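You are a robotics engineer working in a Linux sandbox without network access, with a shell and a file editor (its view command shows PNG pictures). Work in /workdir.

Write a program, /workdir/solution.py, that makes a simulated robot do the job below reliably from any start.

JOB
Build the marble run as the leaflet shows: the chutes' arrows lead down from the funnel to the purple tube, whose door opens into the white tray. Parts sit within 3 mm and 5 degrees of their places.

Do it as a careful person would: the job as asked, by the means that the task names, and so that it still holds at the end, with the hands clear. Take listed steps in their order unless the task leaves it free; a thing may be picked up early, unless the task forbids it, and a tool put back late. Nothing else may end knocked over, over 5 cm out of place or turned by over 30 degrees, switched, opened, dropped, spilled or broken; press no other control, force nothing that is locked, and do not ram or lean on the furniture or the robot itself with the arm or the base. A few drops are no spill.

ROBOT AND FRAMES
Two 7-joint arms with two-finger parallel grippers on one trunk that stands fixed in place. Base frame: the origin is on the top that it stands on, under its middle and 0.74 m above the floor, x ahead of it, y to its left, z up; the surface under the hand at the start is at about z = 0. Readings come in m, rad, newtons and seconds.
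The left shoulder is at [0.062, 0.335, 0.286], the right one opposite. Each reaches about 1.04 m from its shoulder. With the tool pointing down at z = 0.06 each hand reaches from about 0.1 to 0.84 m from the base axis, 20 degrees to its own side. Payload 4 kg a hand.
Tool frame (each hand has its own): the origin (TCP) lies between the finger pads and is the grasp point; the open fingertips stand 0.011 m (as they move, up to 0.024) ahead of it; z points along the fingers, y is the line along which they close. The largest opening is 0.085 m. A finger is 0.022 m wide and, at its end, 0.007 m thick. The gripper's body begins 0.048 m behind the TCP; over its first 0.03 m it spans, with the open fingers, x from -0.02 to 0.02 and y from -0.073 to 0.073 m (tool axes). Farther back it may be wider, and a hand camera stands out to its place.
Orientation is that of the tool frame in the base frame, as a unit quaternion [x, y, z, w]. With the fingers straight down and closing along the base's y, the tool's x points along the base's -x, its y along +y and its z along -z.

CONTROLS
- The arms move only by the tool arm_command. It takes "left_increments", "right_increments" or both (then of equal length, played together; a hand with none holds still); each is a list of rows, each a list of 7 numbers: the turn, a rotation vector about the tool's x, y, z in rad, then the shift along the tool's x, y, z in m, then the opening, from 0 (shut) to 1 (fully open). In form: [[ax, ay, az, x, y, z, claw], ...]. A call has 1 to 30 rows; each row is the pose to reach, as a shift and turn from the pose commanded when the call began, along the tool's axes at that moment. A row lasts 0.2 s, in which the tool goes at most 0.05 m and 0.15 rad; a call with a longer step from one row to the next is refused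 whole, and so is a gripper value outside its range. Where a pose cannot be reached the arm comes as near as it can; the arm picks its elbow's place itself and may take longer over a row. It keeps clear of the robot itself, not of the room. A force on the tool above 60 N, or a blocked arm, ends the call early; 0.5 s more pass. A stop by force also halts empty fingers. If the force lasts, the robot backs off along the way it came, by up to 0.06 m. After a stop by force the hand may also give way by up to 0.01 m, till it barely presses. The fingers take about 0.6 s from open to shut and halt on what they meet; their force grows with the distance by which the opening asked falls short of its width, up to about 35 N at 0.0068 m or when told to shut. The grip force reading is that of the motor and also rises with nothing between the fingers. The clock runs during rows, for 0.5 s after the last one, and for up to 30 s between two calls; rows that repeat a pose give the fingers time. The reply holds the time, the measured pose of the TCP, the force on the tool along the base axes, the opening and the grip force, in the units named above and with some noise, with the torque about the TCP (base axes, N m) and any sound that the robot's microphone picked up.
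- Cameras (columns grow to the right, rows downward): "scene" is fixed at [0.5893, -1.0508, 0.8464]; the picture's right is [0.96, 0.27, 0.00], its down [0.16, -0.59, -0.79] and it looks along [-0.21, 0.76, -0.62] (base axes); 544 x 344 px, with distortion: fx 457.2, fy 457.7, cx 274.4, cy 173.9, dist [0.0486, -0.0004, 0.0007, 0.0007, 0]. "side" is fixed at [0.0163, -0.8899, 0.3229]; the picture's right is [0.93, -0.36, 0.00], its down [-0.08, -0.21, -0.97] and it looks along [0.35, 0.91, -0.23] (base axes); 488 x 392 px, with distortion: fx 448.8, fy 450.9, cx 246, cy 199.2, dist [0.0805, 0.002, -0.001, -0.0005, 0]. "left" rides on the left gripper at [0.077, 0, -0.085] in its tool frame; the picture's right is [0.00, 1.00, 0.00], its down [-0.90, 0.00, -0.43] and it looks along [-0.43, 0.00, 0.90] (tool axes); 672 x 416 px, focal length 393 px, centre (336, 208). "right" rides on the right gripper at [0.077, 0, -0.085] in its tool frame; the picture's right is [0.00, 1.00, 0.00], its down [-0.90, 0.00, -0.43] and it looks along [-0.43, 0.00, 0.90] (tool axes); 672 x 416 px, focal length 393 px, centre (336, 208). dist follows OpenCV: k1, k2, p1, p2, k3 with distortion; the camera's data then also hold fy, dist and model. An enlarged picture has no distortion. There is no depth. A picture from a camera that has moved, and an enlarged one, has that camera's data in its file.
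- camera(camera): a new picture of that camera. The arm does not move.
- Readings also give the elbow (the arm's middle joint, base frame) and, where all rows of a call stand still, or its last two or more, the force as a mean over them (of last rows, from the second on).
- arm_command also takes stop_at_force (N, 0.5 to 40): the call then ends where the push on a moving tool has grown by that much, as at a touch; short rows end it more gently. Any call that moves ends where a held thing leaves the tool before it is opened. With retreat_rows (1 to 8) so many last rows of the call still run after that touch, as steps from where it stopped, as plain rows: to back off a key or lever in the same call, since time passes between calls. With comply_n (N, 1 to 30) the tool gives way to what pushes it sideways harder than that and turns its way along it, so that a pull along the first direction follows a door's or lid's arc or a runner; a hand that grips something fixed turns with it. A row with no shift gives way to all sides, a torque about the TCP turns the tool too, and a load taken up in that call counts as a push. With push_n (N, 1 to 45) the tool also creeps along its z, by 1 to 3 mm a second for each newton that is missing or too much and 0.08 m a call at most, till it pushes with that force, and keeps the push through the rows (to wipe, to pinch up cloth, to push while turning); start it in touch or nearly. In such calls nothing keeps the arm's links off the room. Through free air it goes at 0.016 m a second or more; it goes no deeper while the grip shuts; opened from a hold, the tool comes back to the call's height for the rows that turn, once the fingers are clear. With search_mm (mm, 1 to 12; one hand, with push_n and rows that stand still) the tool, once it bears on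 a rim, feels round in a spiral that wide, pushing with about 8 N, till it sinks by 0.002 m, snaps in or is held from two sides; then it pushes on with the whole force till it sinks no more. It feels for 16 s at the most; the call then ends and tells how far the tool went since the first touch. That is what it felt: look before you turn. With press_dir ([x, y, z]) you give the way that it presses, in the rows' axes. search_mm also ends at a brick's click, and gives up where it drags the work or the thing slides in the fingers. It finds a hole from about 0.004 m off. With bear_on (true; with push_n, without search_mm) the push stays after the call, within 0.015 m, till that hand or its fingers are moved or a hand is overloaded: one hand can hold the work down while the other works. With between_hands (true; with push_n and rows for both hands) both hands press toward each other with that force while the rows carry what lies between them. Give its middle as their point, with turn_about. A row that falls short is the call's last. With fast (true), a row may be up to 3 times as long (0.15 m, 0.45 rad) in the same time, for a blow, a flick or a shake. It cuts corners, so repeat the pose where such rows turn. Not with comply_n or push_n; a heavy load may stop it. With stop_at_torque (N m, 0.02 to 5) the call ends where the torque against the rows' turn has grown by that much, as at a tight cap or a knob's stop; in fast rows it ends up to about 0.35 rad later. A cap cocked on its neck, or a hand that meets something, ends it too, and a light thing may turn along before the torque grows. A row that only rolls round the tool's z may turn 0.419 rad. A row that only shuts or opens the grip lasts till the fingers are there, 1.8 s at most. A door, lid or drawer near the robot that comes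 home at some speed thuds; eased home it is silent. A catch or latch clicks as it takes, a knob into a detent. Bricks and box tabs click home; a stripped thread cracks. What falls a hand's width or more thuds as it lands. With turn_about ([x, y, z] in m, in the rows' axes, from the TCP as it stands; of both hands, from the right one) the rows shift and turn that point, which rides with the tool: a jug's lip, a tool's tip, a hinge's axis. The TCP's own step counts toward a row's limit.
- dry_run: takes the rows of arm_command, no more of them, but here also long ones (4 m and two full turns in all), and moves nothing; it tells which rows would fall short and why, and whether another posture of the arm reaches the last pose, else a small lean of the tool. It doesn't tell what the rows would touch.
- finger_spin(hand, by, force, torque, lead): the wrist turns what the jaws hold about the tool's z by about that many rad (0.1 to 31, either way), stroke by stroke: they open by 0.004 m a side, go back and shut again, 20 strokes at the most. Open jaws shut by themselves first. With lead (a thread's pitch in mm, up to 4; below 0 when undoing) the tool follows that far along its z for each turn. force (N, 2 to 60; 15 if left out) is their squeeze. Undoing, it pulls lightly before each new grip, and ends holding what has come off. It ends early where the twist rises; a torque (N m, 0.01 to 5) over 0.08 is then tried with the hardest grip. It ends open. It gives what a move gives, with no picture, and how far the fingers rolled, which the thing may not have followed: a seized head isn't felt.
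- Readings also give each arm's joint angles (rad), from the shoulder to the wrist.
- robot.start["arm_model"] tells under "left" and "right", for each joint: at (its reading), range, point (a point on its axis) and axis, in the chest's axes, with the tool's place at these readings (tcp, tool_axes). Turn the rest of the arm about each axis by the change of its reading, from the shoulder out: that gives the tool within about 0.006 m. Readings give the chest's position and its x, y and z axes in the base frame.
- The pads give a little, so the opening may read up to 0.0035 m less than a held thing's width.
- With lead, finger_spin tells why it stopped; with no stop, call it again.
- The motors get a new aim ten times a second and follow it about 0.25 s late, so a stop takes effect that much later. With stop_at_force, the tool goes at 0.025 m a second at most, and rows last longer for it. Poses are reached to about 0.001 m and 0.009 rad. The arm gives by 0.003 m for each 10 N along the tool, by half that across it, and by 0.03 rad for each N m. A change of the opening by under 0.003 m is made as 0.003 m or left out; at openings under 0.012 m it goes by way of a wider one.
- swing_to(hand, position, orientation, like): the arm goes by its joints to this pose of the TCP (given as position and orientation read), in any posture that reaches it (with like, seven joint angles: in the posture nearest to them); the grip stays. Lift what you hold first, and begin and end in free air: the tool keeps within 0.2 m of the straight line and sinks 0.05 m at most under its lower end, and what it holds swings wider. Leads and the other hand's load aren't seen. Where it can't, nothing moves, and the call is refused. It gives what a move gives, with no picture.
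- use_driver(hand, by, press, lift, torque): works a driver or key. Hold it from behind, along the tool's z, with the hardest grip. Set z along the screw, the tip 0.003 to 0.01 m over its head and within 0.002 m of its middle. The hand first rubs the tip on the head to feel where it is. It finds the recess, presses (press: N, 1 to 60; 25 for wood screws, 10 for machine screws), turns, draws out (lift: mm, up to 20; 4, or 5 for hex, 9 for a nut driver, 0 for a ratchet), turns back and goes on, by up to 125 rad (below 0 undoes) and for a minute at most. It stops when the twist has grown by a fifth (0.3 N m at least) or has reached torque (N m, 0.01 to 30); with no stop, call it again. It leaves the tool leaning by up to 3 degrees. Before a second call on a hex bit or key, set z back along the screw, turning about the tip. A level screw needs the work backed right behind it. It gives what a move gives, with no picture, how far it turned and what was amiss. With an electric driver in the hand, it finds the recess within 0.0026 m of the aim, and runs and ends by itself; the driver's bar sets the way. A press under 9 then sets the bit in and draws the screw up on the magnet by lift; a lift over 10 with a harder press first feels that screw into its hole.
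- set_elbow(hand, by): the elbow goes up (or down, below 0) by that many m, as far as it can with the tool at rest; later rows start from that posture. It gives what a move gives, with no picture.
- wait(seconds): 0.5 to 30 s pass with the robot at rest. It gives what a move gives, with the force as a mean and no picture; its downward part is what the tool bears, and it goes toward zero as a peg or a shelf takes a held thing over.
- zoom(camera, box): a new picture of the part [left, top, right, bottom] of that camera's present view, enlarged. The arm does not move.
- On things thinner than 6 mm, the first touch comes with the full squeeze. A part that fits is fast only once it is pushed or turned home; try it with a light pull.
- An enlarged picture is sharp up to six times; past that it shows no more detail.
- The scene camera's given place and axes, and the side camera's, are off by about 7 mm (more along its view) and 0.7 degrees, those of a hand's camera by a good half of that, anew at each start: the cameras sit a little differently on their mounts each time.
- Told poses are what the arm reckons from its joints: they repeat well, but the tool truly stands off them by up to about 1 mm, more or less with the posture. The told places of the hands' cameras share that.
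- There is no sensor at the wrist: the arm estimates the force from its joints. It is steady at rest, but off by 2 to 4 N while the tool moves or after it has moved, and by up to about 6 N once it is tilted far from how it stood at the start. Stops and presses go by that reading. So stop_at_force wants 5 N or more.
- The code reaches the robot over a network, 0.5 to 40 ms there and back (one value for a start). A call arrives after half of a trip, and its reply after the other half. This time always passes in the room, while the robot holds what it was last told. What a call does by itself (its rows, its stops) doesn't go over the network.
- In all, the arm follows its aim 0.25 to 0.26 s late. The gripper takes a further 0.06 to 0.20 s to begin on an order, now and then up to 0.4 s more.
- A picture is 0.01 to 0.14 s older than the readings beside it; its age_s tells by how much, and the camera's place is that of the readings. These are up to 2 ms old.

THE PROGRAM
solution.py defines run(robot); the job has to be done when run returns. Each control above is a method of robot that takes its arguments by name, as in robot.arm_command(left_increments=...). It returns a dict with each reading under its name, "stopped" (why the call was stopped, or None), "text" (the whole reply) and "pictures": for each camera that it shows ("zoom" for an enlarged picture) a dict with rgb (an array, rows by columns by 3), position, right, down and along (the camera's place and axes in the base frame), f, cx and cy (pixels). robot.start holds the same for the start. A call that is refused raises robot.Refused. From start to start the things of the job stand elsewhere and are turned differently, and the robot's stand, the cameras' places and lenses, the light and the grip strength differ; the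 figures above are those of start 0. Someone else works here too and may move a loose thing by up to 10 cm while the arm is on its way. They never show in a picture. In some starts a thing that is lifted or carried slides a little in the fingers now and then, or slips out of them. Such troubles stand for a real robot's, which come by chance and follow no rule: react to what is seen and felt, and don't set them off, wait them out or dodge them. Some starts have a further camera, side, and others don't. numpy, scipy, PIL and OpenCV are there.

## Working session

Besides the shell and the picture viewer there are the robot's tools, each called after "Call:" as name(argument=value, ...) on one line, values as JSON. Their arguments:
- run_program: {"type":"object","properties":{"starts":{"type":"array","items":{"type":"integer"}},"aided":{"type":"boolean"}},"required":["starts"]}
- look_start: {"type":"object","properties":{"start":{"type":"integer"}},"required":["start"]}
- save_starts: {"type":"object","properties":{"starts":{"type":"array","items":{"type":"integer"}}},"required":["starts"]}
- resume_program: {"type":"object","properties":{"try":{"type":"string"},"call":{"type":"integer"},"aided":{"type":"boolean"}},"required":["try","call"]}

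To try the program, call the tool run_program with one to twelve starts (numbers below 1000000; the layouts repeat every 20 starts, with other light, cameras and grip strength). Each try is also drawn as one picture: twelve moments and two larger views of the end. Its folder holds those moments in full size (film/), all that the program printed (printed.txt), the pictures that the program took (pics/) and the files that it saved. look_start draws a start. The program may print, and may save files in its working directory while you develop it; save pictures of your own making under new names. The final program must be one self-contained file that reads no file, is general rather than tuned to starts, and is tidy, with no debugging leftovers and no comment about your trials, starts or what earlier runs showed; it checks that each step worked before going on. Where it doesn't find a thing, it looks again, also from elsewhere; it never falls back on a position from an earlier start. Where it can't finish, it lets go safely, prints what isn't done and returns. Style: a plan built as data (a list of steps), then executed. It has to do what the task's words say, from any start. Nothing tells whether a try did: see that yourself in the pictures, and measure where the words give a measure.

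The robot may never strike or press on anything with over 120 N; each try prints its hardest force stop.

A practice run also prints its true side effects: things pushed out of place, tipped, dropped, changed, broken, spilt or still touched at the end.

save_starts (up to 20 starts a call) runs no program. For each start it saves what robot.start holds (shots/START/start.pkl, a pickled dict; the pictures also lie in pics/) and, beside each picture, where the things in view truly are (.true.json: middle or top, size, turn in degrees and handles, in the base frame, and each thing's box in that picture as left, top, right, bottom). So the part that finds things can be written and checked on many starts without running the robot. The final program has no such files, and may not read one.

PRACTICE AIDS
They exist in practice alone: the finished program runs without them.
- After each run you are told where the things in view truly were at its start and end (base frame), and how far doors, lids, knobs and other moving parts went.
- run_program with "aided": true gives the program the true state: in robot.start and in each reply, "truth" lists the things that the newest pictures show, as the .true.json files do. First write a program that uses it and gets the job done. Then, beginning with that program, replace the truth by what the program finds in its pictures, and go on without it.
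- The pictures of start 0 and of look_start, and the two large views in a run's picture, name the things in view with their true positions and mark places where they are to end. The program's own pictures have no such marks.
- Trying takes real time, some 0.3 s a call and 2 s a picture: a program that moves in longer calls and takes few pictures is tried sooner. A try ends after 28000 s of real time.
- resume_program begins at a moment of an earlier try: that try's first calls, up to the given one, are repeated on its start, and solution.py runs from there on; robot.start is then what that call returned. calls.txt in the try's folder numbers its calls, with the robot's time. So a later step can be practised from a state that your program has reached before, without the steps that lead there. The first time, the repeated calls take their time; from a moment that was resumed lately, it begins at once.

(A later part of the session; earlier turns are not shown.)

```bash
cd /workdir && sed -n 520,1020p solution.py
```

```text
        blur = max(finest, blur * 0.55)
    return displaced(body, best[0] @ ways)


def nearest_edges(shot, body, ways, others):
    """For each edge point: how far off the picture's edge is, its strength, and what the ways do to it."""
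    points, pixels, normals = visible_edges(shot, body, others)
    if not len(points):
        return np.zeros((0, 2 + len(ways)))
    slack = max(1.2, 0.4 * MM * shot.scale(body.middle))
    offsets = np.linspace(-2.5, 2.5, 31)
    lines = pixels[:, None] + slack * offsets[:, None] * normals[:, None]
    along = normals[:, ::-1] * (1, -1)
    step = sum(sign * sample(shot.rgb, lines + (sign * 0.8 * normals + aside * along)[:, None])
               for sign in (-1, 1) for aside in (-1.5, 0, 1.5))
    strength = length(step) / 3 / (4 + 0.06 * lookup(shot.hsv[..., 2], pixels))[:, None]
    before, here, after = strength[:, :-2], strength[:, 1:-1], strength[:, 2:]
    peaks = here * (here >= before) * (here > after)
    at = (np.arange(len(points)), np.argmax(peaks * np.exp(-offsets[1:-1] ** 2 / 3), 1))
    bend = np.minimum(before[at] - 2 * here[at] + after[at], -1e-6)
    miss = offsets[1:-1][at[1]] + np.clip((before[at] - after[at]) / bend, -1, 1) / 12
    slopes = (flow(shot, points, body.middle, ways) * normals).sum(2).T / slack
    return np.column_stack([miss, peaks[at], slopes])


def refine(shots, body, ways, others):
    """Least squares on the nearest edges. The support is the share of edges that were found."""
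    support, total = 0.0, np.zeros(len(ways))
    for _ in range(3):
        edges = np.vstack([nearest_edges(shot, body, ways, others) for shot in shots])
        if len(edges) < 20:
            return Fit(body, 0.0)
        miss, strength, slopes = edges[:, 0], edges[:, 1], edges[:, 2:]
        change = np.zeros(len(ways))
        for _ in range(6):
            weights = strength ** 2 / (strength ** 2 + 1.5) / (8 + 32 * (miss - slopes @ change) ** 2)
            change = np.linalg.solve((slopes.T * weights) @ slopes + np.eye(len(ways)),
                                     (slopes.T * weights) @ miss - total)
        body, total = displaced(body, change @ ways), total + change
        support = np.mean((strength > 0.55) & (np.abs(miss - slopes @ change) < 1))
    return Fit(body, float(support))


def fit_jointly(shots, body, ways, others=()):
    return refine(shots, search(shots, body, ways, others), ways, others)


def fit(shot, body, ways, others=()):
    return fit_jointly([shot], body, ways, others)


def best_of(fits):
    return max(fits, key=lambda found: found.support)


# ---------------------------------------------------------------------------- the arms

UPPER_ARM, FOREARM, HAND = 0.4208, 0.3143, 0.3095
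JOINT_LOW = np.array([-3.05, -0.45, -3.05, 0.25, -1.9, 0.2, -3.05])
JOINT_HIGH = np.array([3.05, 2.2, 3.05, 2.53, 1.9, 2.04, 3.05])
DOWN = np.diag([1.0, -1.0, -1.0])
ROW_TIME, ROW_TURN, MOST_ROWS = 0.2, 0.13, 30


class Trouble(Exception):
    """Something did not go as planned."""


def pointing(yaw, tilt=0.0):
    """Tool axes with the camera on the side that yaw heads for. Tilt raises that side."""
    return turn(Z, yaw) @ turn(Y, -tilt) @ DOWN


@functools.lru_cache
def gripper_points(opening):
    return np.vstack([grid(*(np.linspace(a, b, min(5, 2 + int((b - a) / 0.009))) for a, b in box.T)).reshape(-1, 3)
                      for box in gripper_boxes(opening)])


class Arm:
    def __init__(self, robot, side):
        self.robot, self.side = robot, side
        self.sign = 1 if side == "left" else -1
        self.shoulder = np.add(robot.start["chest position"], (0.06, 0.33 * self.sign, 0))
        self.mount, self.gains, self.claw = np.eye(4), None, 1.0
        self.load, self.load_width = None, 0.0  # the part in the hand, in tool axes
        self.read(robot.start)
        self.camera = inverse(self.pose) @ told_pose(robot.start["pictures"][side])

    @property
    def holding(self):
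        return self.load is not None and abs(self.width - self.load_width) < 0.0045

    @property
    def carried(self):
        return self.load.moved(self.pose)

    def call(self, control, **arguments):
        try:
            return getattr(self.robot, control)(**arguments)
        except self.robot.Refused as refusal:
            raise Trouble(f"{control} was refused: {refusal}") from refusal

    def read(self, reply):
        def reading(name):
            return np.array(reply[f"{self.side}_{name}"])
        self.pose = pose(Rotation.from_quat(reading("orientation")).as_matrix(), reading("position"))
        self.joints, self.width = reading("joint angles"), float(reading("gripper_width"))
        return reply.get("stopped")

    def wrist(self, tools):
        return tools[..., :3, 3] - HAND * tools[..., :3, 2] - self.shoulder

    def posture(self, tools):
        """The joint angles for these tool poses with the elbow at its highest."""
        wrist = self.wrist(tools)
        way, out = np.arctan2(wrist[..., 1], wrist[..., 0]), length(wrist[..., :2])
        cosine = (length(wrist) ** 2 - UPPER_ARM ** 2 - FOREARM ** 2) / (2 * UPPER_ARM * FOREARM)
        bend = np.arccos(np.clip(cosine, -1, 1))
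        lean = np.arctan2(out, wrist[..., 2]) - np.arctan2(np.sin(bend), UPPER_ARM / FOREARM + np.cos(bend))
        level = unit(wrist * (1, 1, 0))
        forearm = np.sin(lean + bend)[..., None] * level + np.cos(lean + bend)[..., None] * Z
        hinge = np.cross(Z, level)
        rest = np.stack([np.cross(hinge, forearm), hinge, forearm], -2) @ tools[..., :3, :3]
        return np.stack([-self.sign * way, lean, 0 * way, bend,
                         self.sign * np.arctan2(rest[..., 1, 2], rest[..., 0, 2]),
                         np.arccos(np.clip(rest[..., 2, 2], -1, 1)),
                         self.sign * np.arctan2(-rest[..., 2, 1], rest[..., 2, 0])], -1)

    def leeway(self, tools):
        """How far the joints stay from the ends of their working ranges."""
        joints = self.posture(tools)
        return np.minimum(joints - JOINT_LOW, JOINT_HIGH - joints).min(-1)

    def polar(self, tool):
        """A pose as the wrist's heading and distance, the tool's height, its roll and its lean."""
        wrist, pointer = self.wrist(tool), tool[:3, 2]
        lean = unit(np.cross(-Z, pointer)) * angle_between(-Z, pointer)
        yaw = heading(turn(lean, -1) @ tool[:3, 0])
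        return np.r_[heading(wrist), length(wrist[:2]), tool[2, 3], wrap(yaw - heading(wrist)), turn(Z, -yaw) @ lean]

    def arc(self, target, turning):
        """Poses on the way round the shoulder to the target. The hand turns within the given shares of the way."""
        shares = np.tile(np.linspace(0, 1, 25)[:, None], 7)
        shares[:, 3:] = np.interp(shares[:, 3:], turning, (0, 1))
        tools = []
        for way, out, height, roll, *lean in (1 - shares) * self.polar(self.pose) + shares * self.polar(target):
            axes = turn(Z, way + roll) @ turn(lean, 1) @ DOWN
            place = self.shoulder + turn(Z, way) @ X * out + HAND * axes[:, 2]
            tools.append(pose(axes, (*place[:2], height)))
        return np.array(tools)

    def command(self, tools, **options):
        rows = [[*rotation_vector(step).tolist(), *step[:3, 3].tolist(), self.claw]
                for step in inverse(self.pose) @ np.array(tools)]
        return self.read(self.call("arm_command", **{f"{self.side}_increments": rows}, **options))

    def move(self, *targets, speed=0.2, rest=0, **options):
        """Goes through the targets. Returns why it stopped early, or None."""
        way = np.array([self.pose, *targets])
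        turns = Rotation.from_matrix(way[:, :3, :3])
        rows = np.maximum(length(np.diff(way[:, :3, 3], axis=0)) / (speed * ROW_TIME),
                          (turns[:-1].inv() * turns[1:]).magnitude() / ROW_TURN)
        marks = np.r_[0, np.cumsum(rows + 1e-6)]
        times = np.linspace(0, marks[-1], int(np.ceil(marks[-1])) + 1)[1:]
        places = np.stack([np.interp(times, marks, way[:, i, 3]) for i in range(3)], 1)
        tools = [pose(*both) for both in zip(Slerp(marks, turns)(times).as_matrix(), places)]
        while tools:
            rolled = np.abs(self.posture(np.array(tools))[:, 6] - self.posture(self.pose)[6]) > 1.7
            count = min(MOST_ROWS - rest, np.argmax(np.r_[rolled, True]) + 1)
            part, tools = tools[:count], tools[count:]
            stopped = self.command(part + part[-1:] * (0 if tools else rest), **options)
            if stopped:
                return stopped
            if tools:
                self.raise_elbow()
        return None

    def swing(self, tool):
        self.read(self.call("swing_to", hand=self.side, position=tool[:3, 3].tolist(),
                            orientation=Rotation.from_matrix(tool[:3, :3]).as_quat().tolist(),
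                            like=self.posture(tool).tolist()))

    def raise_elbow(self):
        """Rows let the elbow wander sideways; this puts it back."""
        with contextlib.suppress(Trouble):
            if abs(self.joints[4] - self.posture(self.pose)[4]) > 0.2:
                self.read(self.call("set_elbow", hand=self.side, by=0.15))
            if abs(self.joints[2]) > 0.8:
                self.swing(self.pose)

    def grip(self, opening):
        self.claw = float(np.clip(opening / WIDEST, 0, 1))
        self.command([self.pose] * 2)

    def look(self, at=None):
        """A picture of the hand's camera, enlarged on the given points if there are any."""
        if at is None:
            reply = self.call("camera", camera=self.side)
        else:
            lens = self.robot.start["pictures"][self.side]
            size = np.array(lens["rgb"].shape[1::-1])
            local = apply(inverse(self.pose @ self.camera @ self.mount), at)
            pixels = np.clip(size / 2 + lens["f"] * local[:, :2] / np.maximum(local[:, 2:], 0.01), 0, size)
            half = size / 2 * max((np.ptp(pixels, axis=0) / size).max(), 0.2)
            middle = np.clip((pixels.min(0) + pixels.max(0)) / 2, half, size - half)
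            box = np.r_[middle - half, middle + half].round().astype(int).tolist()
            reply = self.call("zoom", camera=self.side, box=box)
        picture = reply["pictures"][self.side if at is None else "zoom"]
        if self.gains is None:
            self.gains = balance(Shot(picture, self.pose, self.width))
        return Shot(picture, self.pose, self.width, self.mount, self.gains)


# ---------------------------------------------------------------------------- finding things

# The turns about its x at which a part can rest on a flat top.
RESTS = {"tube": (0, np.pi / 2, np.pi), "roof": (0, 1.13, np.pi / 2, 2.33),
         "funnel": (0, 1.06, np.pi / 2, np.pi), "chute": (0, np.pi / 2, -np.pi / 2, np.pi)}
YAWS = np.linspace(-np.pi, np.pi, 24, endpoint=False)
PART_COLOURS = sorted({step.kind.split()[0] for step in PLAN})
# Mark goes up to 1, turned tells that the arrow or door was seen, detail is in pixels a mm.
Sighting = namedtuple("Sighting", "body mark turned detail")


def resting(kind, roll, yaw, place):
    """A part that rests on the level of the place, with its middle over it."""
    body = Body(kind, pose(turn(Z, yaw) @ turn(X, roll)))
    foot = (*body.middle[:2], body.corners[:, 2].min())
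    return body.moved(pose(place=np.subtract(place, foot)))


def ground_under(point, base):
    on_plate = (np.abs(apply(inverse(base.pose), point)[:2]) < PLATE_HALF).all()
    return np.array([*point[:2], PLATE_TOP if on_plate else 0.0])


def find_plate(shots):
    """The pose of the base to a few mm, from a map of where the table looks wooden; or None."""
    cell = 0.004
    places = grid(np.arange(-0.05, 0.75, cell), np.arange(-0.6, 0.6, cell), [PLATE_TOP])[:, :, 0]
    votes = np.array([lookup((1.0 * shot.mask("wooden") - shot.mask("table")) * shot.clear, shot.project(places))
                      for shot in shots])
    wood = (votes.sum(0) / np.maximum(np.abs(votes).sum(0), 1)).astype(np.float32)
    around = grid(*[np.arange(-38, 39) * cell] * 2, [0])[:, :, 0]
    best = (0.45, None)
    for yaw in np.arange(0, np.pi, 0.04):
        beyond = (np.abs(around @ turn(Z, yaw))[..., :2] - PLATE_HALF).max(-1)
        pattern = np.clip(-beyond / cell, -1, 1) * (beyond < 0.016)
        scores = cv2.filter2D(wood, -1, pattern / np.abs(pattern).sum(), borderType=cv2.BORDER_CONSTANT)
        if scores.max() > best[0]:
            best = scores.max(), pose(turn(Z, yaw), places.reshape(-1, 3)[scores.argmax()] * (1, 1, 0))
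    return best[1]


def agreement(shot, body, coloured):
    """Near 1 where the colour fills the body's outline and ends there."""
    inside = shot.silhouette(body)
    pixel = MM * shot.scale(body.middle)
    border = grown(inside, 2 + 3 * pixel) & ~grown(inside, 1 + 0.5 * pixel) & shot.clear
    inside &= shot.clear
    if not inside.any() or not border.any():
        return 0.0
    covered = np.any([shot.mask(colour) for colour in PART_COLOURS], 0) & ~coloured
    in_view = shot.sees(body.corners).mean()
    return ((coloured + 0.6 * covered)[inside].mean() - coloured[border].mean()) * min(1, 0.3 + in_view)


def door_found(shot, tube):
    """The purple tube turned to where one sees out through its door; or None."""
    mouth = apply(tube.pose, np.vstack([circle(r * MM, TUBE.height, 4 * r) for r in range(2, 15, 2)]))
    mouth = mouth[shot.sees(mouth)]
    hue = lookup(shot.hsv[..., 0], shot.project(mouth))
    bright = lookup(shot.rgb[..., 1], shot.project(mouth)) > 30
    through = bright & (hue > 15) & (hue < 200)
    beyond = mouth + 0.08 * unit(mouth - shot.eye)
    turned = [tube.spun(yaw) for yaw in np.arange(0, 2 * np.pi, 0.06)]
    open_rays = [~body.hides(beyond, shot.eye, 0) for body in turned]
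    overlap = [(rays & through).sum() / ((rays | through).sum() + 12) for rays in open_rays]
    return turned[np.argmax(overlap)] if max(overlap) > 0.4 else None


def arrow_found(shot, chute):
    """The chute turned to where its white arrows point; or None."""
    x, across = grid(np.arange(-30, 31, 2) * MM, np.arange(-7, 8) * MM).reshape(-1, 2).T
    arrow = np.abs(across) < np.where(x < 0.004, 0.0027 * (x > -0.028), (0.028 - x) * 0.32)
    faces = [np.stack([x, across, 0.0142 + SLOPE * x], 1)]
    faces += [np.stack([x, 0 * x + y, 0.0205 + SLOPE * x + across], 1) for y in (-0.013, 0.013)]
    fits = []
    for yaw in (0, np.pi):
        body = chute.spun(yaw)
        eye = unit(apply(inverse(body.pose), shot.eye))
        points = apply(body.pose, np.vstack(faces))
        seen = np.repeat([eye[2] > 0.3, eye[1] < -0.35, eye[1] > 0.35], len(x))
        seen &= shot.sees(points) & ~body.hides(points, shot.eye)
        if seen.sum() < 100:
            return None
        pale = -sample(shot.hsv, shot.project(points[seen])[None])[0, :, 1]
        drawn = np.tile(arrow, 3)[seen]
        fits.append(Fit(body, unit(pale - pale.mean()) @ unit(drawn - drawn.mean())))
    worse, better = sorted(fits, key=lambda found: found.support)
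    return better.body if better.support > max(0.5, worse.support + 0.1) else None


def best_placed(shot, bodies, evidence, blob):
    """Shifts each body to where its outline covers most evidence, and gives the best two."""
    left, top, width, height = cv2.boundingRect(blob.astype(np.uint8))
    ranked = []
    for body in bodies:
        outline = shot.silhouette(body).astype(np.uint8)
        x, y, w, h = cv2.boundingRect(outline)
        if w:
            padded = cv2.copyMakeBorder(evidence, h // 2, h, w // 2, w, cv2.BORDER_CONSTANT)
            scores = cv2.matchTemplate(padded[top:top + height + h, left:left + width + w],
                                       outline[y:y + h, x:x + w].astype(np.float32), cv2.TM_CCORR)
            _, score, _, at = cv2.minMaxLoc(scores)
            pixel = shot.project(body.middle) + at + (left - w // 2 - x, top - h // 2 - y)
            ranked.append(Fit(body.moved(pose(place=shot.on_level(pixel, body.middle[2]) - body.middle)), score))
    return [found.body for found in sorted(ranked, key=lambda found: -found.support)[:2]]


def colour_patches(shot, colour, built):
    """Where loose things of that colour are, without holes and specks."""
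    coloured = ndimage.binary_fill_holes(grown(grown(shot.mask(colour), 2), -2))
    for body in built:
        if body.colour == colour:
            coloured &= ~grown(shot.silhouette(body), min(12, 3 * MM * shot.scale(body.middle)))
    return grown(grown(coloured, -1), 1)


def sight(shot, kind, seed, base, explained):
    """The resting pose that best explains the patch of colour at the seed; or None."""
    colour, form = kind.split()
    coloured = colour_patches(shot, colour, explained) & shot.clear
    labels, count = ndimage.label(coloured)
    if not count:
        return None
    pixels = np.argwhere(coloured)
    blob = labels == labels[tuple(pixels[length(pixels[:, ::-1] - shot.project(seed)).argmin()])]
    ground = shot.mask("table") | shot.silhouette(base)
    if ground[grown(blob, 3 + 6 * MM * shot.scale(seed)) & ~blob].sum() < 0.08 * blob.sum():
        return None
    evidence = (coloured - (0.4 + 0.6 * ground) * (~coloured & ~shot.mask(colour) & shot.clear)).astype(np.float32)
    best = Fit(None, 0.5)
    for roll in RESTS[form]:
        yaws = YAWS[:12] if form == "chute" else YAWS if 0 < roll < np.pi else [0]
        ways = freedom([X * 0.006, Y * 0.006], [Z * 0.2] if len(yaws) > 1 else [])
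        bodies = [resting(kind, roll, yaw, ground_under(seed, base)) for yaw in yaws]
        for body in best_placed(shot, bodies, evidence, blob):
            body, support = best_of(fit(shot, body.spun(spin), ways) for spin in [0, np.pi][:len(body.shape.axes)])
            mark = 0.6 * agreement(shot, body, coloured) + 0.4 * support - 0.03 * (roll != 0)
            best = best_of([best, Fit(body, mark)])
        if best.support > 0.88:
            break
    if best.body is None:
        return None
    turned = arrow_found(shot, best.body) if form == "chute" else \
        door_found(shot, best.body) if best.body.shape is EXIT else best.body
    return Sighting(turned or best.body, best.support, turned is not None, shot.scale(seed) * MM)


def detect(shot, kind, base, built):
    """The loose parts of this kind in the picture, standing or lying."""
    colour, form = kind.split()
    unexplained, result = colour_patches(shot, colour, built) & shot.clear, []
    for _ in range(20):
        labels, count = ndimage.label(unexplained)
        if not count:
            break
        blob = labels == 1 + np.bincount(labels.ravel())[1:].argmax()
        seed = shot.on_level(np.argwhere(blob).mean(0)[::-1], 0.022)
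        pixel = MM * shot.scale(seed)
        if seed[0] > -0.01 and pixel > 0.4 and blob.sum() > (1200 if form == "chute" else 450) * pixel ** 2:
            found = sight(shot.around(seed, SHAPES[form].reach + 0.05), kind, seed, base,
                          built + [other.body for other in result])
            if found:
                result.append(found)
                blob &= grown(shot.silhouette(found.body), 3 * pixel)
        unexplained &= ~blob
    return result


def colour_votes(shots, places, colour, known):
    """For each place, how many pictures show that colour there, less those that show something else."""
    votes = 0
    for shot in shots:
        covered = np.any([shot.mask(other) for other in PART_COLOURS], 0)
        evidence = np.select([colour_patches(shot, colour, known), grown(shot.mask(colour), 1), covered],
                             [1, 0, -0.3], -1)
        votes += lookup(evidence * shot.clear, shot.project(places))
    return votes


def rough_poses(shots, kind, spot, known):
    """Unlike poses near the spot in which the part's skin has its colour in most pictures, the best first."""
    colour, form = kind.split()
    shape, cell, count = SHAPES[form], 0.003, 400
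    steps = np.arange(-shape.reach * 1.6 - 0.02, shape.reach * 1.6 + 0.02, cell)
    votes = ndimage.gaussian_filter(colour_votes(shots, spot + grid(steps, steps, steps), colour, known), 1)
    skin = (shape.corners - shape.middle)[:, None, None, :]
    dice = np.random.default_rng(0)
    turns, middles = Rotation.random(count, 0).as_matrix(), np.zeros((count, 3))
    scores, agility = np.full(count, -np.inf), np.linspace(0, 1, count)[:, None] ** 3
    for stride in np.geomspace(0.4, 0.02, 400):
        new_turns = Rotation.from_rotvec(dice.normal(0, stride * agility, (count, 3))).as_matrix() @ turns
        new_middles = middles + dice.normal(0, stride * shape.reach / 2, (count, 3))
        cells = ((new_turns * skin).sum(-1) + new_middles - steps[0]) / cell
        new_scores = ndimage.map_coordinates(votes, cells.T, order=0, cval=-len(shots)).mean(1)
        better = new_scores > scores
        turns[better], middles[better], scores[better] = new_turns[better], new_middles[better], new_scores[better]
    bodies = []
    for index in np.argsort(-scores):
        body = Body(kind, pose(turns[index], spot + middles[index] - turns[index] @ shape.middle))
        axes = [2] if form != "chute" else [0, 2]
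        if all(length((body.pose - other.pose).T[axes]).max() > 0.35 for other in bodies):
            bodies.append(body)
    views = [shot.around(spot, 2 * shape.reach) for shot in shots]
    views = [(view, colour_patches(view, colour, known)) for view in views]
    return sorted(bodies, key=lambda body: -sum(agreement(view, body, coloured) for view, coloured in views))[:16]


def sight_jointly(shots, kind, spot, known, guesses=()):
    """The pose of a part near the spot, however it lies or leans, from pictures from several sides."""
    base, shape = next(body for body in known if body.shape is BASE), SHAPES[kind.split()[1]]

    def fitted(body, shift, angle):
        turns = body.pose[:3, :3].T[:3 if shape is CHUTE else 2]
        body, support = fit_jointly(shots, body, freedom(np.diag([1, 1, 1.5]) * shift, turns * angle), known)
        if any(other.kind == kind and other.distance(body.middle) < -0.005 for other in known):
            return Fit(body, 0.0)
        over_plate = box_distance(apply(inverse(base.pose), body.corners), *BASE.boxes[0])
        return Fit(body, support + 30 * min(0, min(over_plate.min(), body.corners[:, 2].min()) + 0.002))

    at_rest = [body for shot in shots for body, *_ in detect(shot, kind, base, known)
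               if length(body.middle - spot) < 2 * shape.reach]
    rough = sorted((fitted(body, 0.006, 0.25) for body in [*guesses, *at_rest, *rough_poses(shots, kind, spot, known)]),
                   key=lambda found: -found.support)
    flips = [about(shape.middle + Z * up, turn(axis, np.pi)) for up in (0, SPIGOT / 2) for axis in (X, Y, Z)]
    bodies = [body for body, _ in rough[:5]] + [Body(kind, rough[0].body.pose @ flip) for flip in flips]
    body, support = best_of(rough[:1] + [fitted(body, 0.003, 0.12) for body in bodies])
    return Fit(body if shape is CHUTE else body.spun(heading(body.pose[2]) - np.pi / 2), support)


def gone(shot, body):
    """Whether the picture shows bare table or wood where the body was."""
    inside = shot.silhouette(body) & shot.clear
    if not inside.any() or shot.sees(body.corners).mean() < 0.4:
        return False
    bare = (shot.mask("table") | shot.mask("wooden")) & ~colour_patches(shot, body.colour, [])
    return bare[inside].mean() > 0.5


def distinct(sightings):
    """The best sightings first, without those that repeat or overlap a better one."""
    kept = []
    for new in sorted(sightings, key=lambda s: -s.mark - 0.1 * s.turned - 0.12 * np.log(min(s.detail, 2))):
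        if all(min(old.body.distance(new.body.middle), new.body.distance(old.body.middle)) > 0.01 for old in kept):
            kept.append(new)
    return kept


# ---------------------------------------------------------------------------- the table and moving over it

CARRY = 0.115  # clears what stands about on the table
MIDDLE = np.array([0.33, 0.0])  # where both hands reach well
PLAIN = 0.56  # the share of a stray part's edges that has to be seen
AHEAD, ACROSS = np.arange(0.05, 0.9, 0.005), np.arange(-0.8, 0.8, 0.01)
# Views as x, distance to the arm's own side, z and tilt.
SURVEY = [(0.44, 0.26, 0.40, 0.2), (0.42, 0.04, 0.40, 0.3), (0.34, 0.15, 0.36, -0.1)]
WIDER_SURVEY = [(0.40, 0.50, 0.38, 0.2), (0.32, 0.38, 0.34, -0.1), (0.50, 0.14, 0.40, 0.4), (0.28, 0.0, 0.34, 0.0)]
# Views of the sockets as the tool's roll, its height over them and its shift to the side.
CALIBRATION = [(0, 0.2, 0.0), (-1.2, 0.13, -0.06), (-2.4, 0.13, 0.05), (2.4, 0.13, -0.05), (1.2, 0.13, 0.06)]


def table_maps(shot):
    """Where the picture shows the table bare, and where it shows anything at all."""
    pixels = shot.project(grid(AHEAD, ACROSS, [0])[:, :, 0])
    return [lookup(mask & shot.clear, pixels, False) for mask in (grown(shot.mask("table"), -2), True)]


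class Bench:
    """The two arms and what they know about the table."""

    def __init__(self, robot):
        self.robot = robot
        self.arms = [Arm(robot, "left"), Arm(robot, "right")]
        self.room, self.leaflet = {arm: 0.43 for arm in self.arms}, 0.45
        self.bare, self.depths = np.zeros((len(AHEAD), len(ACROSS)), bool), np.zeros(len(ACROSS))
        self.base, self.shots, self.failed_grips, self.last_put = None, [], [], np.zeros(3)
        self.done, self.rounds, self.tower_top = [], Counter(), SOCKET_TOP
        self.sightings = {step.kind: [] for step in PLAN}

    def other(self, arm):
        return self.arms[arm is self.arms[0]]

    def goal(self, step):
        ends = np.array([(*SOCKETS[column], SOCKET_TOP - SPIGOT + LEVEL * step.level) for column in step.columns])
        facing = ends[1] - ends[0] if len(ends) == 2 else -Y
        return Body(step.kind, self.base.pose @ pose(turn(Z, heading(facing)), ends.mean(0)))

    def next_step(self, kind=None):
```

```bash
cd /workdir && sed -n 1020,1480p solution.py
```

```text
    def next_step(self, kind=None):
        return next(step for step in PLAN if step not in self.done and kind in (None, step.kind))

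    @property
    def built(self):
        return [self.goal(step) for step in self.done]

    def above(self, step):
        """The steps whose parts rest on this one's, directly or not."""
        stack = [step]
        for other in PLAN:
            if other in self.done and any(carries(lower, other) for lower in stack):
                stack.append(other)
        return stack[1:]

    def open_columns(self, step):
        return [column for column in step.columns if not any(column in other.columns for other in self.above(step))]

    @property
    def loose(self):
        return [sighting.body for sightings in self.sightings.values() for sighting in sightings]

    @property
    def wanted(self):
        held = Counter(arm.load.kind for arm in self.arms if arm.load)
        return Counter(step.kind for step in PLAN if step not in self.done) - held

    def neighbours(self, body):
        """All loose parts but this one."""
        return [other for other in self.loose if other.kind != body.kind or other.distance(body.middle) > 0.01]

    def beside_tower(self, points):
        """Distance from the tower as seen from above."""
        if not self.base:
            return np.ones(points.shape[:-1])
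        columns = apply(self.base.pose, BASE.axes)[:, :2]
        return np.min([segment_distance(points[..., :2], *pair)
                       for pair in itertools.combinations(columns, 2)], 0) - TUBE.radius

    def surroundings(self, points):
        """Distance from the robot's own posts, the leaflet on its stand and the walls."""
        x, y, z = np.moveaxis(points, -1, 0)
        depth = np.maximum(np.interp(y, ACROSS, self.depths), self.leaflet)
        gaps = [np.hypot(np.maximum(x + 0.4 * np.maximum(z - 0.08, 0), 0), y) - 0.055,
                np.minimum(depth + 0.55 * z, self.leaflet + 0.17) - x]
        for arm in self.arms:
            gaps += [length(points[..., :2] - arm.shoulder[:2]) - 0.055, self.room[arm] - 0.01 - arm.sign * y]
        return np.min(gaps, 0)

    def clearance(self, points, bodies=()):
        """How near points that come from above get to the surroundings, the base, the tower and the bodies."""
        gaps = np.minimum(self.surroundings(points), 0.03)
        for body in [self.base, *self.built, *bodies]:
            lifted = np.maximum(points, (-1, -1, body.middle[2]))
            near = length(lifted - body.middle) < body.shape.reach + gaps
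            if near.any():
                gaps[near] = np.minimum(gaps[near], body.distance(lifted[near]))
        return gaps

    def doubt(self, points):
        """0 for points that were seen in front of bare table, 1 for those only seen in front of something."""
        free, seen = np.zeros((2,) + points.shape[:-1], bool)
        for shot in self.shots:
            pixels = shot.project(points)
            free |= lookup(shot.mask("table"), pixels, False)
            seen |= lookup(shot.clear, pixels, False)
        free |= (np.abs(apply(inverse(self.base.pose), points)[..., :2]) < PLATE_HALF).all(-1)
        return np.where(free, 0, np.where(seen, 1, 0.1))

    def strain(self, arm, tools):
        """What speaks against the arm being at these poses; infinite where it can't be there."""
        joints, leeway, other = arm.posture(tools), arm.leeway(tools), self.other(arm)
        elbow = arm.sign * arm.shoulder[1] - UPPER_ARM * np.sin(joints[..., 1]) * np.sin(joints[..., 0])
        wrist = arm.shoulder + arm.wrist(tools)
        hand = np.stack([tools[..., :2, 3], wrist[..., :2]])
        column, parked = other.shoulder[:2], self.parking(other)[:2, 3] - (0.03, 0)
        apart = np.min([length(hand - parked) - 0.18,
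                        np.maximum(segment_distance(hand, column, parked) - 0.18, 0.56 - wrist[..., 2])], (0, 1))
        apart = np.min([apart, self.surroundings(wrist) - 0.07, self.room[arm] - 0.08 - elbow], 0)
        possible = (leeway > 0.05) & (apart > 0) & (np.abs(joints[..., 0]) < 1.9)
        costs = [0.6 - 2 * leeway, 0.9 - joints[..., 3], -joints[..., 1], 1 - apart / 0.05]
        return np.where(possible, np.maximum(costs, 0).sum(0), np.inf)

    def parking(self, arm):
        return pose(pointing(0, 0.2), (0.42, arm.sign * min(0.52, self.room[arm] - 0.17), 0.40))

    def parked(self, arm):
        return length((arm.pose - self.parking(arm))[:3, 3]) < 0.01

    def travel(self, arm, target):
        """Parks the other arm, and goes up, over all that is in the way and down to the target."""
        other = self.other(arm)
        if not self.parked(other):
            self.fly(other, self.parking(other))
        self.fly(arm, target)

    def flight(self, arm, target):
        """The clearest of several ways to the target, raised over the table and the tower."""
        points = np.vstack([gripper_points(round(arm.width, 3))] + ([arm.load.corners] if arm.load else []))
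        flights, over_tower = [], max(CARRY, self.tower_top + (0.024 if arm.load else 0.055))
        for detour, turning in itertools.product((0, 0.4), ((0, 1), (0, 0.5), (0.5, 1), (0.3, 0.7))):
            tools = arm.arc(target, turning)
            tools[:, :2, 3] += detour * np.hanning(len(tools))[:, None] * (MIDDLE - tools[:, :2, 3])
            swept = np.array([apply(tool, points) for tool in tools])
            floor = np.where(self.beside_tower(swept) < 0.025, over_tower, CARRY)
            needed = tools[:, 2, 3] + np.maximum((floor - swept[..., 2]).max(1), 0)
            needed = np.minimum(np.maximum.accumulate(needed), np.maximum.accumulate(needed[::-1])[::-1])
            rise = ndimage.maximum_filter1d(needed, 3) - tools[:, 2, 3]
            tools[:, 2, 3] += rise
            gaps = self.surroundings(swept + rise[:, None, None] * Z).min(1)
            risk = np.maximum(1 - gaps / 0.025, 0) ** 2 + np.maximum(1 - arm.leeway(tools) / 0.1, 0) ** 2
            flights.append((risk.sum() + detour + 0.5 * (1 - np.ptp(turning)), tools))
            if not risk.any():
                break
        return min(flights, key=lambda flight: flight[0])[1]

    def fly(self, arm, target):
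        for _ in range(3):
            stopped = arm.move(*self.flight(arm, target), target, rest=1)
            if stopped:
                raise Trouble(f"the {arm.side} arm stopped on its way: {stopped}")
            arm.raise_elbow()
            miss = inverse(arm.pose) @ target
            if length(miss[:3, 3]) < 0.005 and length(rotation_vector(miss)) < 0.04:
                return
        raise Trouble(f"the {arm.side} arm did not get where it was sent")

    def wake(self):
        """Brings both arms up and into the posture that all later moves start from."""
        for arm in self.arms:
            x, y, _ = arm.pose[:3, 3]
            arm.move(pose(arm.pose[:3, :3], (min(x, 0.44), y, 0.40)))
        for arm in self.arms:
            try:
                arm.swing(self.parking(arm))
            except Trouble:
                arm.raise_elbow()
                self.fly(arm, self.parking(arm))

    def pictures(self, views):
        """Pictures from these views, first with the arm that is already out."""
        for arm in sorted(self.arms, key=self.parked):
            for x, aside, z, tilt in views:
                self.travel(arm, pose(pointing(0, tilt), (x, arm.sign * min(aside, self.room[arm] - 0.17), z)))
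                yield arm, arm.look()

    def measure_room(self, shots):
        """How far the bare table reaches to each side, and ahead up to the leaflet."""
        bare, seen = np.sum([table_maps(shot) for shot in shots], 0)
        strips = bare[AHEAD < 0.55].sum(0) > 10 + 0.2 * seen[AHEAD < 0.55].sum(0)
        self.room = {arm: (arm.sign * ACROSS[strips]).max(initial=0.43) for arm in self.arms}
        farthest = np.where(bare, AHEAD[:, None], 0.45).max(0)
        self.leaflet = np.percentile(farthest[np.abs(ACROSS - 0.05) < 0.35], 20)

    def extend_room(self, shot):
        """Beside the leaflet there is room up to the first large thing, or to where the table is yet unseen."""
        self.bare |= table_maps(shot)[0]
        taken = ~ndimage.binary_opening(self.bare, np.ones((5, 3))) & (AHEAD[:, None] > self.leaflet)
        large = ndimage.binary_opening(taken, np.ones((16, 5)))
        self.depths = ndimage.minimum_filter1d(AHEAD[large[1:].argmax(0)], 5)

    def locate_base(self, shots):
        plate = find_plate(shots)
        if plate is None:
            return False
        ways = freedom([X * 0.014, Y * 0.014, Z * 0.004], [Z * 0.06])
        rankings = []
        for body in (Body("wooden base", plate).spun(yaw) for yaw in (0, np.pi)):
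            best_shots = sorted(shots, key=lambda shot: -shot.sees(body.corners).mean())[:3]
            tower = [part.moved(body.pose @ inverse(self.base.pose)) for part in self.built]
            fits = [fit(shot, body, ways, tower) for shot in best_shots]
            rankings.append(sorted(fits, key=lambda found: -found.support))
        found = max(rankings, key=lambda fits: sum(support for _, support in fits))[0]
        if found.support > 0.45:
            self.base = found.body.moved(pose(place=-Z * found.body.pose[2, 3]))
        return found.support > 0.45

    def socket_rays(self, arm):
        """Looks at the sockets from all round. Gives told camera poses, sockets and rays in camera axes."""
        middle = apply(self.base.pose, BASE.axes.mean(0) + Z * SOCKET_TOP)
        outward = unit((middle - arm.shoulder) * (1, 1, 0))
        area = apply(self.base.pose, np.vstack([circle(0.035, SOCKET_TOP, 12) + axis for axis in BASE.axes]))
        for roll, height, aside in CALIBRATION:
            axes = pointing(heading(outward) + roll)
            pushes = np.linspace(-0.12, 0.12, 25)
            tools = np.array([pose(axes, middle + axes @ (0, aside, -height) + outward * push) for push in pushes])
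            self.travel(arm, tools[np.argmin(self.strain(arm, tools) + 10 * np.abs(pushes))])
            shot = arm.look(area)
            base = fit(shot, self.base, freedom([X * 0.02, Y * 0.02, Z * 0.01], [Z * 0.06])).body
            for axis in BASE.axes:
                socket = Body("wooden socket", base.pose @ pose(place=axis))
                socket, support = fit(shot, socket, freedom([X * 0.002, Y * 0.002]))
                if support > 0.6 and shot.sees(socket.corners).mean() > 0.8:
                    ray = apply(inverse(shot.pose), apply(socket.pose, Z * SOCKET_TOP))
                    yield shot.told, axis + Z * SOCKET_TOP, unit(ray)

    def calibrate(self, arm):
        """Finds how the camera sits on its mount, together with the base's exact place."""
        rays = list(self.socket_rays(arm))

        def unpack(values):
            return (pose(turn(values[3:6], 1), values[:3]),
                    self.base.pose @ pose(turn(Z, values[8]), (*values[6:8], 0)))

        def misses(values):
            mount, base = unpack(values)
            gaps = [np.cross(apply(inverse(told @ mount) @ base, socket), ray) / MM for told, socket, ray in rays]
            return np.concatenate(gaps + [values[:6] * 40, values[6:]])

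        while len(rays) >= 9:
            solved = least_squares(misses, np.zeros(9), loss="soft_l1", f_scale=0.4)
            off = length(solved.fun[:-9].reshape(-1, 3))
            if off.max() < 1.5:
                arm.mount, self.base.pose = unpack(solved.x)
                return
            del rays[off.argmax()]
        raise Trouble(f"the views of the sockets from the {arm.side} hand do not agree")

    def absorb(self, shot):
        """Updates the loose parts from the picture, and gives those that it shows."""
        self.shots = self.shots[:6] + self.shots[6:][-9:] + [shot]
        self.extend_room(shot)
        wanted, fresh = self.wanted, []
        for kind, known in self.sightings.items():
            found = detect(shot, kind, self.base, self.built) if wanted[kind] else []
            kept = [old._replace(mark=old.mark - 0.004) for old in known if not gone(shot, old.body)]
            self.sightings[kind] = distinct(found + kept)[:wanted[kind]]
            fresh += found
        return fresh

    def get_bearings(self):
        views = list(self.pictures(SURVEY))
        self.measure_room([shot for _, shot in views])
        if not self.locate_base([shot for _, shot in views]):
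            views += self.pictures(WIDER_SURVEY)
            if not self.locate_base([shot for _, shot in views]):
                raise Trouble("the base is not to be seen")
        for arm in self.arms[::-1]:
            self.calibrate(arm)
        for arm, shot in views:
            shot.remount(arm.mount)
            self.absorb(shot)

    def forget(self, body):
        self.sightings[body.kind] = [sighting for sighting in self.sightings[body.kind]
                                     if length(sighting.body.middle - body.middle) > 0.025]

    def lookout(self, first, point, yaw):
        """An arm and a pose from which it has a close, slanting view of the point, about from that side."""
        options = grid([0, -0.4, 0.4, -0.9, 0.9, -1.6, 1.6, 3.1], [0, -0.15, 0.15, -0.3, 0.3, -0.5],
                       [0, -0.03, 0.04, 0.08], [0, 0.05, 0.1, 0.16]).reshape(-1, 4)
        spot = np.array([*point[:2], max(CARRY + 0.025, point[2] + 0.1)])
        tools = np.array([pose(pointing(yaw + more, tilt), spot + turn(Z, yaw + more) @ (0.03 + ahead, 0, up))
                          for more, tilt, ahead, up in options])
        for arm in (first, self.other(first)):
            costs = np.abs(options) @ (1, 2, 10, 8) + self.strain(arm, tools)
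            for index in np.argsort(costs)[:np.isfinite(costs).sum()]:
                if self.clearance(apply(tools[index], gripper_points(WIDEST))).min() > 0.018:
                    return arm, tools[index]
        raise Trouble("no hand can get a close look at the part")

    def handier(self, point):
        return min(self.arms, key=lambda arm: abs(length((point - arm.shoulder)[:2]) - 0.42))

    def pictures_round(self, point):
        first = self.handier(point)
        for aside in (-2.5, -1.25, 0, 1.25, 2.5):
            arm, view = self.lookout(first, point, heading(point - first.shoulder) + aside)
            arm.claw = 1.0
            self.travel(arm, view)
            yield arm, arm.look()

    def standing(self, kind):
        """The sightings of this kind that plainly stand on the table."""
        return [sighting for sighting in self.sightings[kind] if sighting.mark > 0.72 and sighting.body.stands]

    def note(self, body, turned=False):
        sightings = [Sighting(body, 0.75, turned or body.round, 1.0), *self.sightings[body.kind]]
        self.sightings[body.kind] = sightings[:self.wanted[body.kind]]

    def track_down(self, kind, shots, known):
        """Looks from all round at places with more of the part's colour than is explained. Gives the part or None."""
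        places = grid(np.arange(-0.08, 0.76, 0.01), ACROSS, np.arange(0.008, self.tower_top + 0.06, 0.01))
        likely = (self.surroundings(places) > -0.02) & ((places[..., 2] < 0.05) | (self.beside_tower(places) < 0.04))

        def votes(shots):
            return likely * ndimage.gaussian_filter(colour_votes(shots, places, kind.split()[0], known), 0.8)

        for _ in range(3):
            if votes(shots).max() < 0.5:
                break
            spot = places.reshape(-1, 3)[votes(shots).argmax()]
            close = [shot for _, shot in self.pictures_round(spot)]
            shots = shots + close
            near = votes(shots) * (length(places - spot) < 2 * SHAPES[kind.split()[1]].reach)
            body, support = sight_jointly(close, kind, places[near >= 0.6 * near.max()].mean(0), known)
            if support > PLAIN:
                return body
            likely &= length(places - spot) > 0.03
        return None

    def account_for(self, kind):
        """Looks about, farther and farther, if a loose part of this kind is missing."""
        if len(self.sightings[kind]) >= self.wanted[kind]:
            return
        strays = [sighting for sighting in self.sightings[kind] if not sighting.body.stands]
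        shots, tower = [], apply(self.base.pose, BASE.axes.mean(0) + Z * self.tower_top)
        for pictures in (self.pictures(SURVEY), self.pictures_round(tower), self.pictures(WIDER_SURVEY)):
            for _, shot in pictures:
                shots.append(shot)
                self.absorb(shot)
                if len(self.standing(kind)) >= self.wanted[kind]:
                    return
            sure = distinct(self.standing(kind) + strays)
            others = [body for body in self.loose if body.kind != kind] + [sighting.body for sighting in sure]
            body = self.track_down(kind, shots, [self.base, *self.built, *others])
            if body:
                self.sightings[kind] = sure
                self.note(body)
                return

    def examine(self, body):
        """Looks from all round at a part that may lie or lean in any way, and gives it as it is now."""
        shots = [shot for _, shot in self.pictures_round(body.middle)]
        self.forget(body)
        alike = self.sightings[body.kind]
        for shot in shots[::2]:
            self.absorb(shot)
        self.sightings[body.kind] = alike
        known = [self.base, *self.built, *self.neighbours(body)]
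        seen, support = sight_jointly(shots, body.kind, body.middle, known, [body])
        if support < PLAIN:
            raise Trouble(f"the {body.kind} is not plain to see where it lay")
        self.note(seen)
        return seen


# ---------------------------------------------------------------------------- choosing grasps

# Width between the fingers, height of the gripped point, and how far the fingertips reach past it.
HOLDS = {"tube": (0.036, 0.030, 0.014), "chute": (0.026, 0.022, 0.012),
         "roof": (0.036, 0.0145, 0.005), "funnel": (0.0565, 0.032, 0.012)}
TILTS = np.radians([0, 12, -12, 24, -24, 36, -36, 45, -45, 54, 62])
PLAY = 0.012  # how much wider than a part the fingers open
HOVER = 0.068
Grasp = namedtuple("Grasp", "arm tool width body goals final cost", defaults=(False, 0.0))


def hovers(tools):
    """The two poses over each tool pose from which the camera sees past the fingers to the seat."""
    above = shifted(tools, Z * HOVER)
    above[..., :2, 3] -= tools[..., :2, 2] * np.where(tools[..., 2:3, 0] > 0, 0.12, 0.05)
    return np.array([above @ pose(place=Y * aside) for aside in (-0.068, 0.068)])


def overhead(tools, final):
    """The poses that the hand takes over these, to build a part in or else just to set it down."""
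    return hovers(tools) if final else [shifted(tools, Z * CARRY)]


def across_grips(body, yaws):
    """Those tool axes, each with its tilt, whose fingers close square to the part's axis."""
    options = [(pointing(yaw, tilt), abs(tilt)) for yaw, tilt in itertools.product(yaws, TILTS)]
    return [(axes, tilt) for axes, tilt in options if abs(axes[:, 1] @ body.pose[:3, 2]) < 0.2]


def side_grips(body, final):
    """Grips on the part's sides: tool axes, the fingertips' place, the width and how awkward it is."""
    width, height, full = HOLDS[body.form]
    door_in_view = final and body.shape is EXIT
    if door_in_view:
        yaws = heading(-body.pose[:, 0]) + np.linspace(-0.5, 0.5, 5)
    elif body.form == "chute":
        yaws = [] if body.fallen else heading(body.pose[:, 0]) + YAWS[::12]
    else:
        yaws = heading(body.pose[:, 2]) + YAWS
    floor = body.corners[:, 2].min() + (0.003 if body.fallen else 0.0095)
    depths = [full] if final or body.stands else [full, 0.003, 0, -0.003]
    for (axes, tilt), (shallow, past) in itertools.product(across_grips(body, yaws), enumerate(depths)):
        tip = apply(body.pose, Z * height) + axes[:, 2] * past
        tip[2] = max(tip[2], floor + 0.011 * np.sin(tilt))
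        yield axes, tip, width, 2 * tilt + 1.5 * shallow + 3 * door_in_view * (axes[:, 1] @ body.pose[:3, 0]) ** 2


def end_grips(chute):
    """Grips on a chute's mouth or spigot. With these it can also be rolled over."""
    yaw = heading(chute.pose[:, 2 if np.sin(chute.lean) > 0.2 else 1])
    for end, (axes, tilt) in itertools.product(CHUTE.axes, across_grips(chute, yaw + YAWS[::12])):
        *aside, up = axes[:, 2] @ chute.pose[:3, :3]
        slant = 0.011 * length(aside)
        width, height = (0.036, 0.033 + slant) if up < 0.1 else (0.0294, 0.007 - slant)
        yield axes, apply(chute.pose, end + (*np.multiply(aside, 0.009), height)), width, 1 + 2 * tilt


def lengthwise_grips(body):
    """Grips on both ends of a round part that lies."""
    along = unit(body.pose[:3, 2] * (1, 1, 0))
    extent = (body.corners - body.middle) @ along
    middle = body.middle + along * (extent.min() + extent.max()) / 2
    for aside, tilt in itertools.product((-1, 1), TILTS):
        axes = pointing(heading(along) + aside * np.pi / 2, tilt)
        drop = middle[2] - body.corners[:, 2].min() - 0.004 - 0.011 * abs(np.sin(tilt))
        yield axes, middle + axes[:, 2] * drop / np.cos(tilt), np.ptp(extent), 2 + 2 * abs(tilt)


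def grips(body, final=True):
    """Tool poses, widths and costs of the part's grips. A final grip is one with which it can be built in."""
    found = list(side_grips(body, final))
    if body.form == "chute" and not final:
        found += end_grips(body)
    if body.form != "chute" and np.sin(body.lean) > 0.65:
        found += lengthwise_grips(body)
    rows = [(pose(axes, tip - axes[:, 2] * fingertip(width)), width, cost) for axes, tip, width, cost in found]
    return [np.array(column) for column in zip(*rows)]


def cheapest(costs, surcharge, limit=np.inf):
    """The lowest cost plus surcharge under the limit, and its index. Surcharges are worked out on demand."""
    lowest, best = np.inf, None
    for index in np.argsort(costs):
        if costs[index] >= min(lowest, limit):
            break
        total = costs[index] + surcharge(index)
        if total < min(lowest, limit):
            lowest, best = total, index
    return lowest, best


class Planner(Bench):
    def goal_poses(self, step):
        goal = self.goal(step)
        return np.array([goal.spun(yaw).pose for yaw in (YAWS if goal.round else [0])])

    def crowding(self, tool, width, bodies, wish=0.001):
        """What speaks against the open hand being there; infinite where it would hit something."""
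        local = gripper_points(width + PLAY)
        points = apply(tool, local)
        margins = 0.1 * np.clip(length(local) - 0.04, 0, 0.08)
        gap = (self.clearance(points, bodies) - margins).min()
        if gap < 0.001 or (points[:, 2] - margins).min() < 0.002:
            return np.inf
        low = points[points[:, 2] < CARRY][::3]
        wider = low + 0.008 * unit((low - tool[:3, 3]) * (1, 1, 0))
        return 3 * max(0, 1 - gap / wish) ** 2 + self.doubt(np.vstack([low, wider])).sum() / 25

    def placing_crowding(self, tool, width, bodies, final):
        points = gripper_points(width + PLAY)
        gap = min(self.surroundings(apply(above, points)).min() for above in overhead(tool, final))
        return self.crowding(tool, width, bodies, 0.001 if final else 0.01) if gap > 0.008 else np.inf

    def placing_strain(self, arm, tools, start, final=True):
        roll = np.abs(arm.posture(tools)[..., 6] - arm.posture(start)[..., None, 6])
        lean = np.arccos(np.clip(-tools[..., 2, 2], -1, 1))
        costs = self.strain(arm, np.array([tools, *overhead(tools, final)])).max(0) + 0.08 * roll + 0.5 * lean
        return np.where((lean < 1.1) & (np.abs(tools[..., 2, 1]) < 0.25), costs, np.inf)

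    def best_goal(self, grasp):
        """The best of the grasp's goals; or None."""
        arm, tool, width, body, goals, final, _ = grasp
        tools, others = goals @ inverse(body.pose) @ tool, self.neighbours(body)
        _, index = cheapest(self.placing_strain(arm, tools, tool, final),
```

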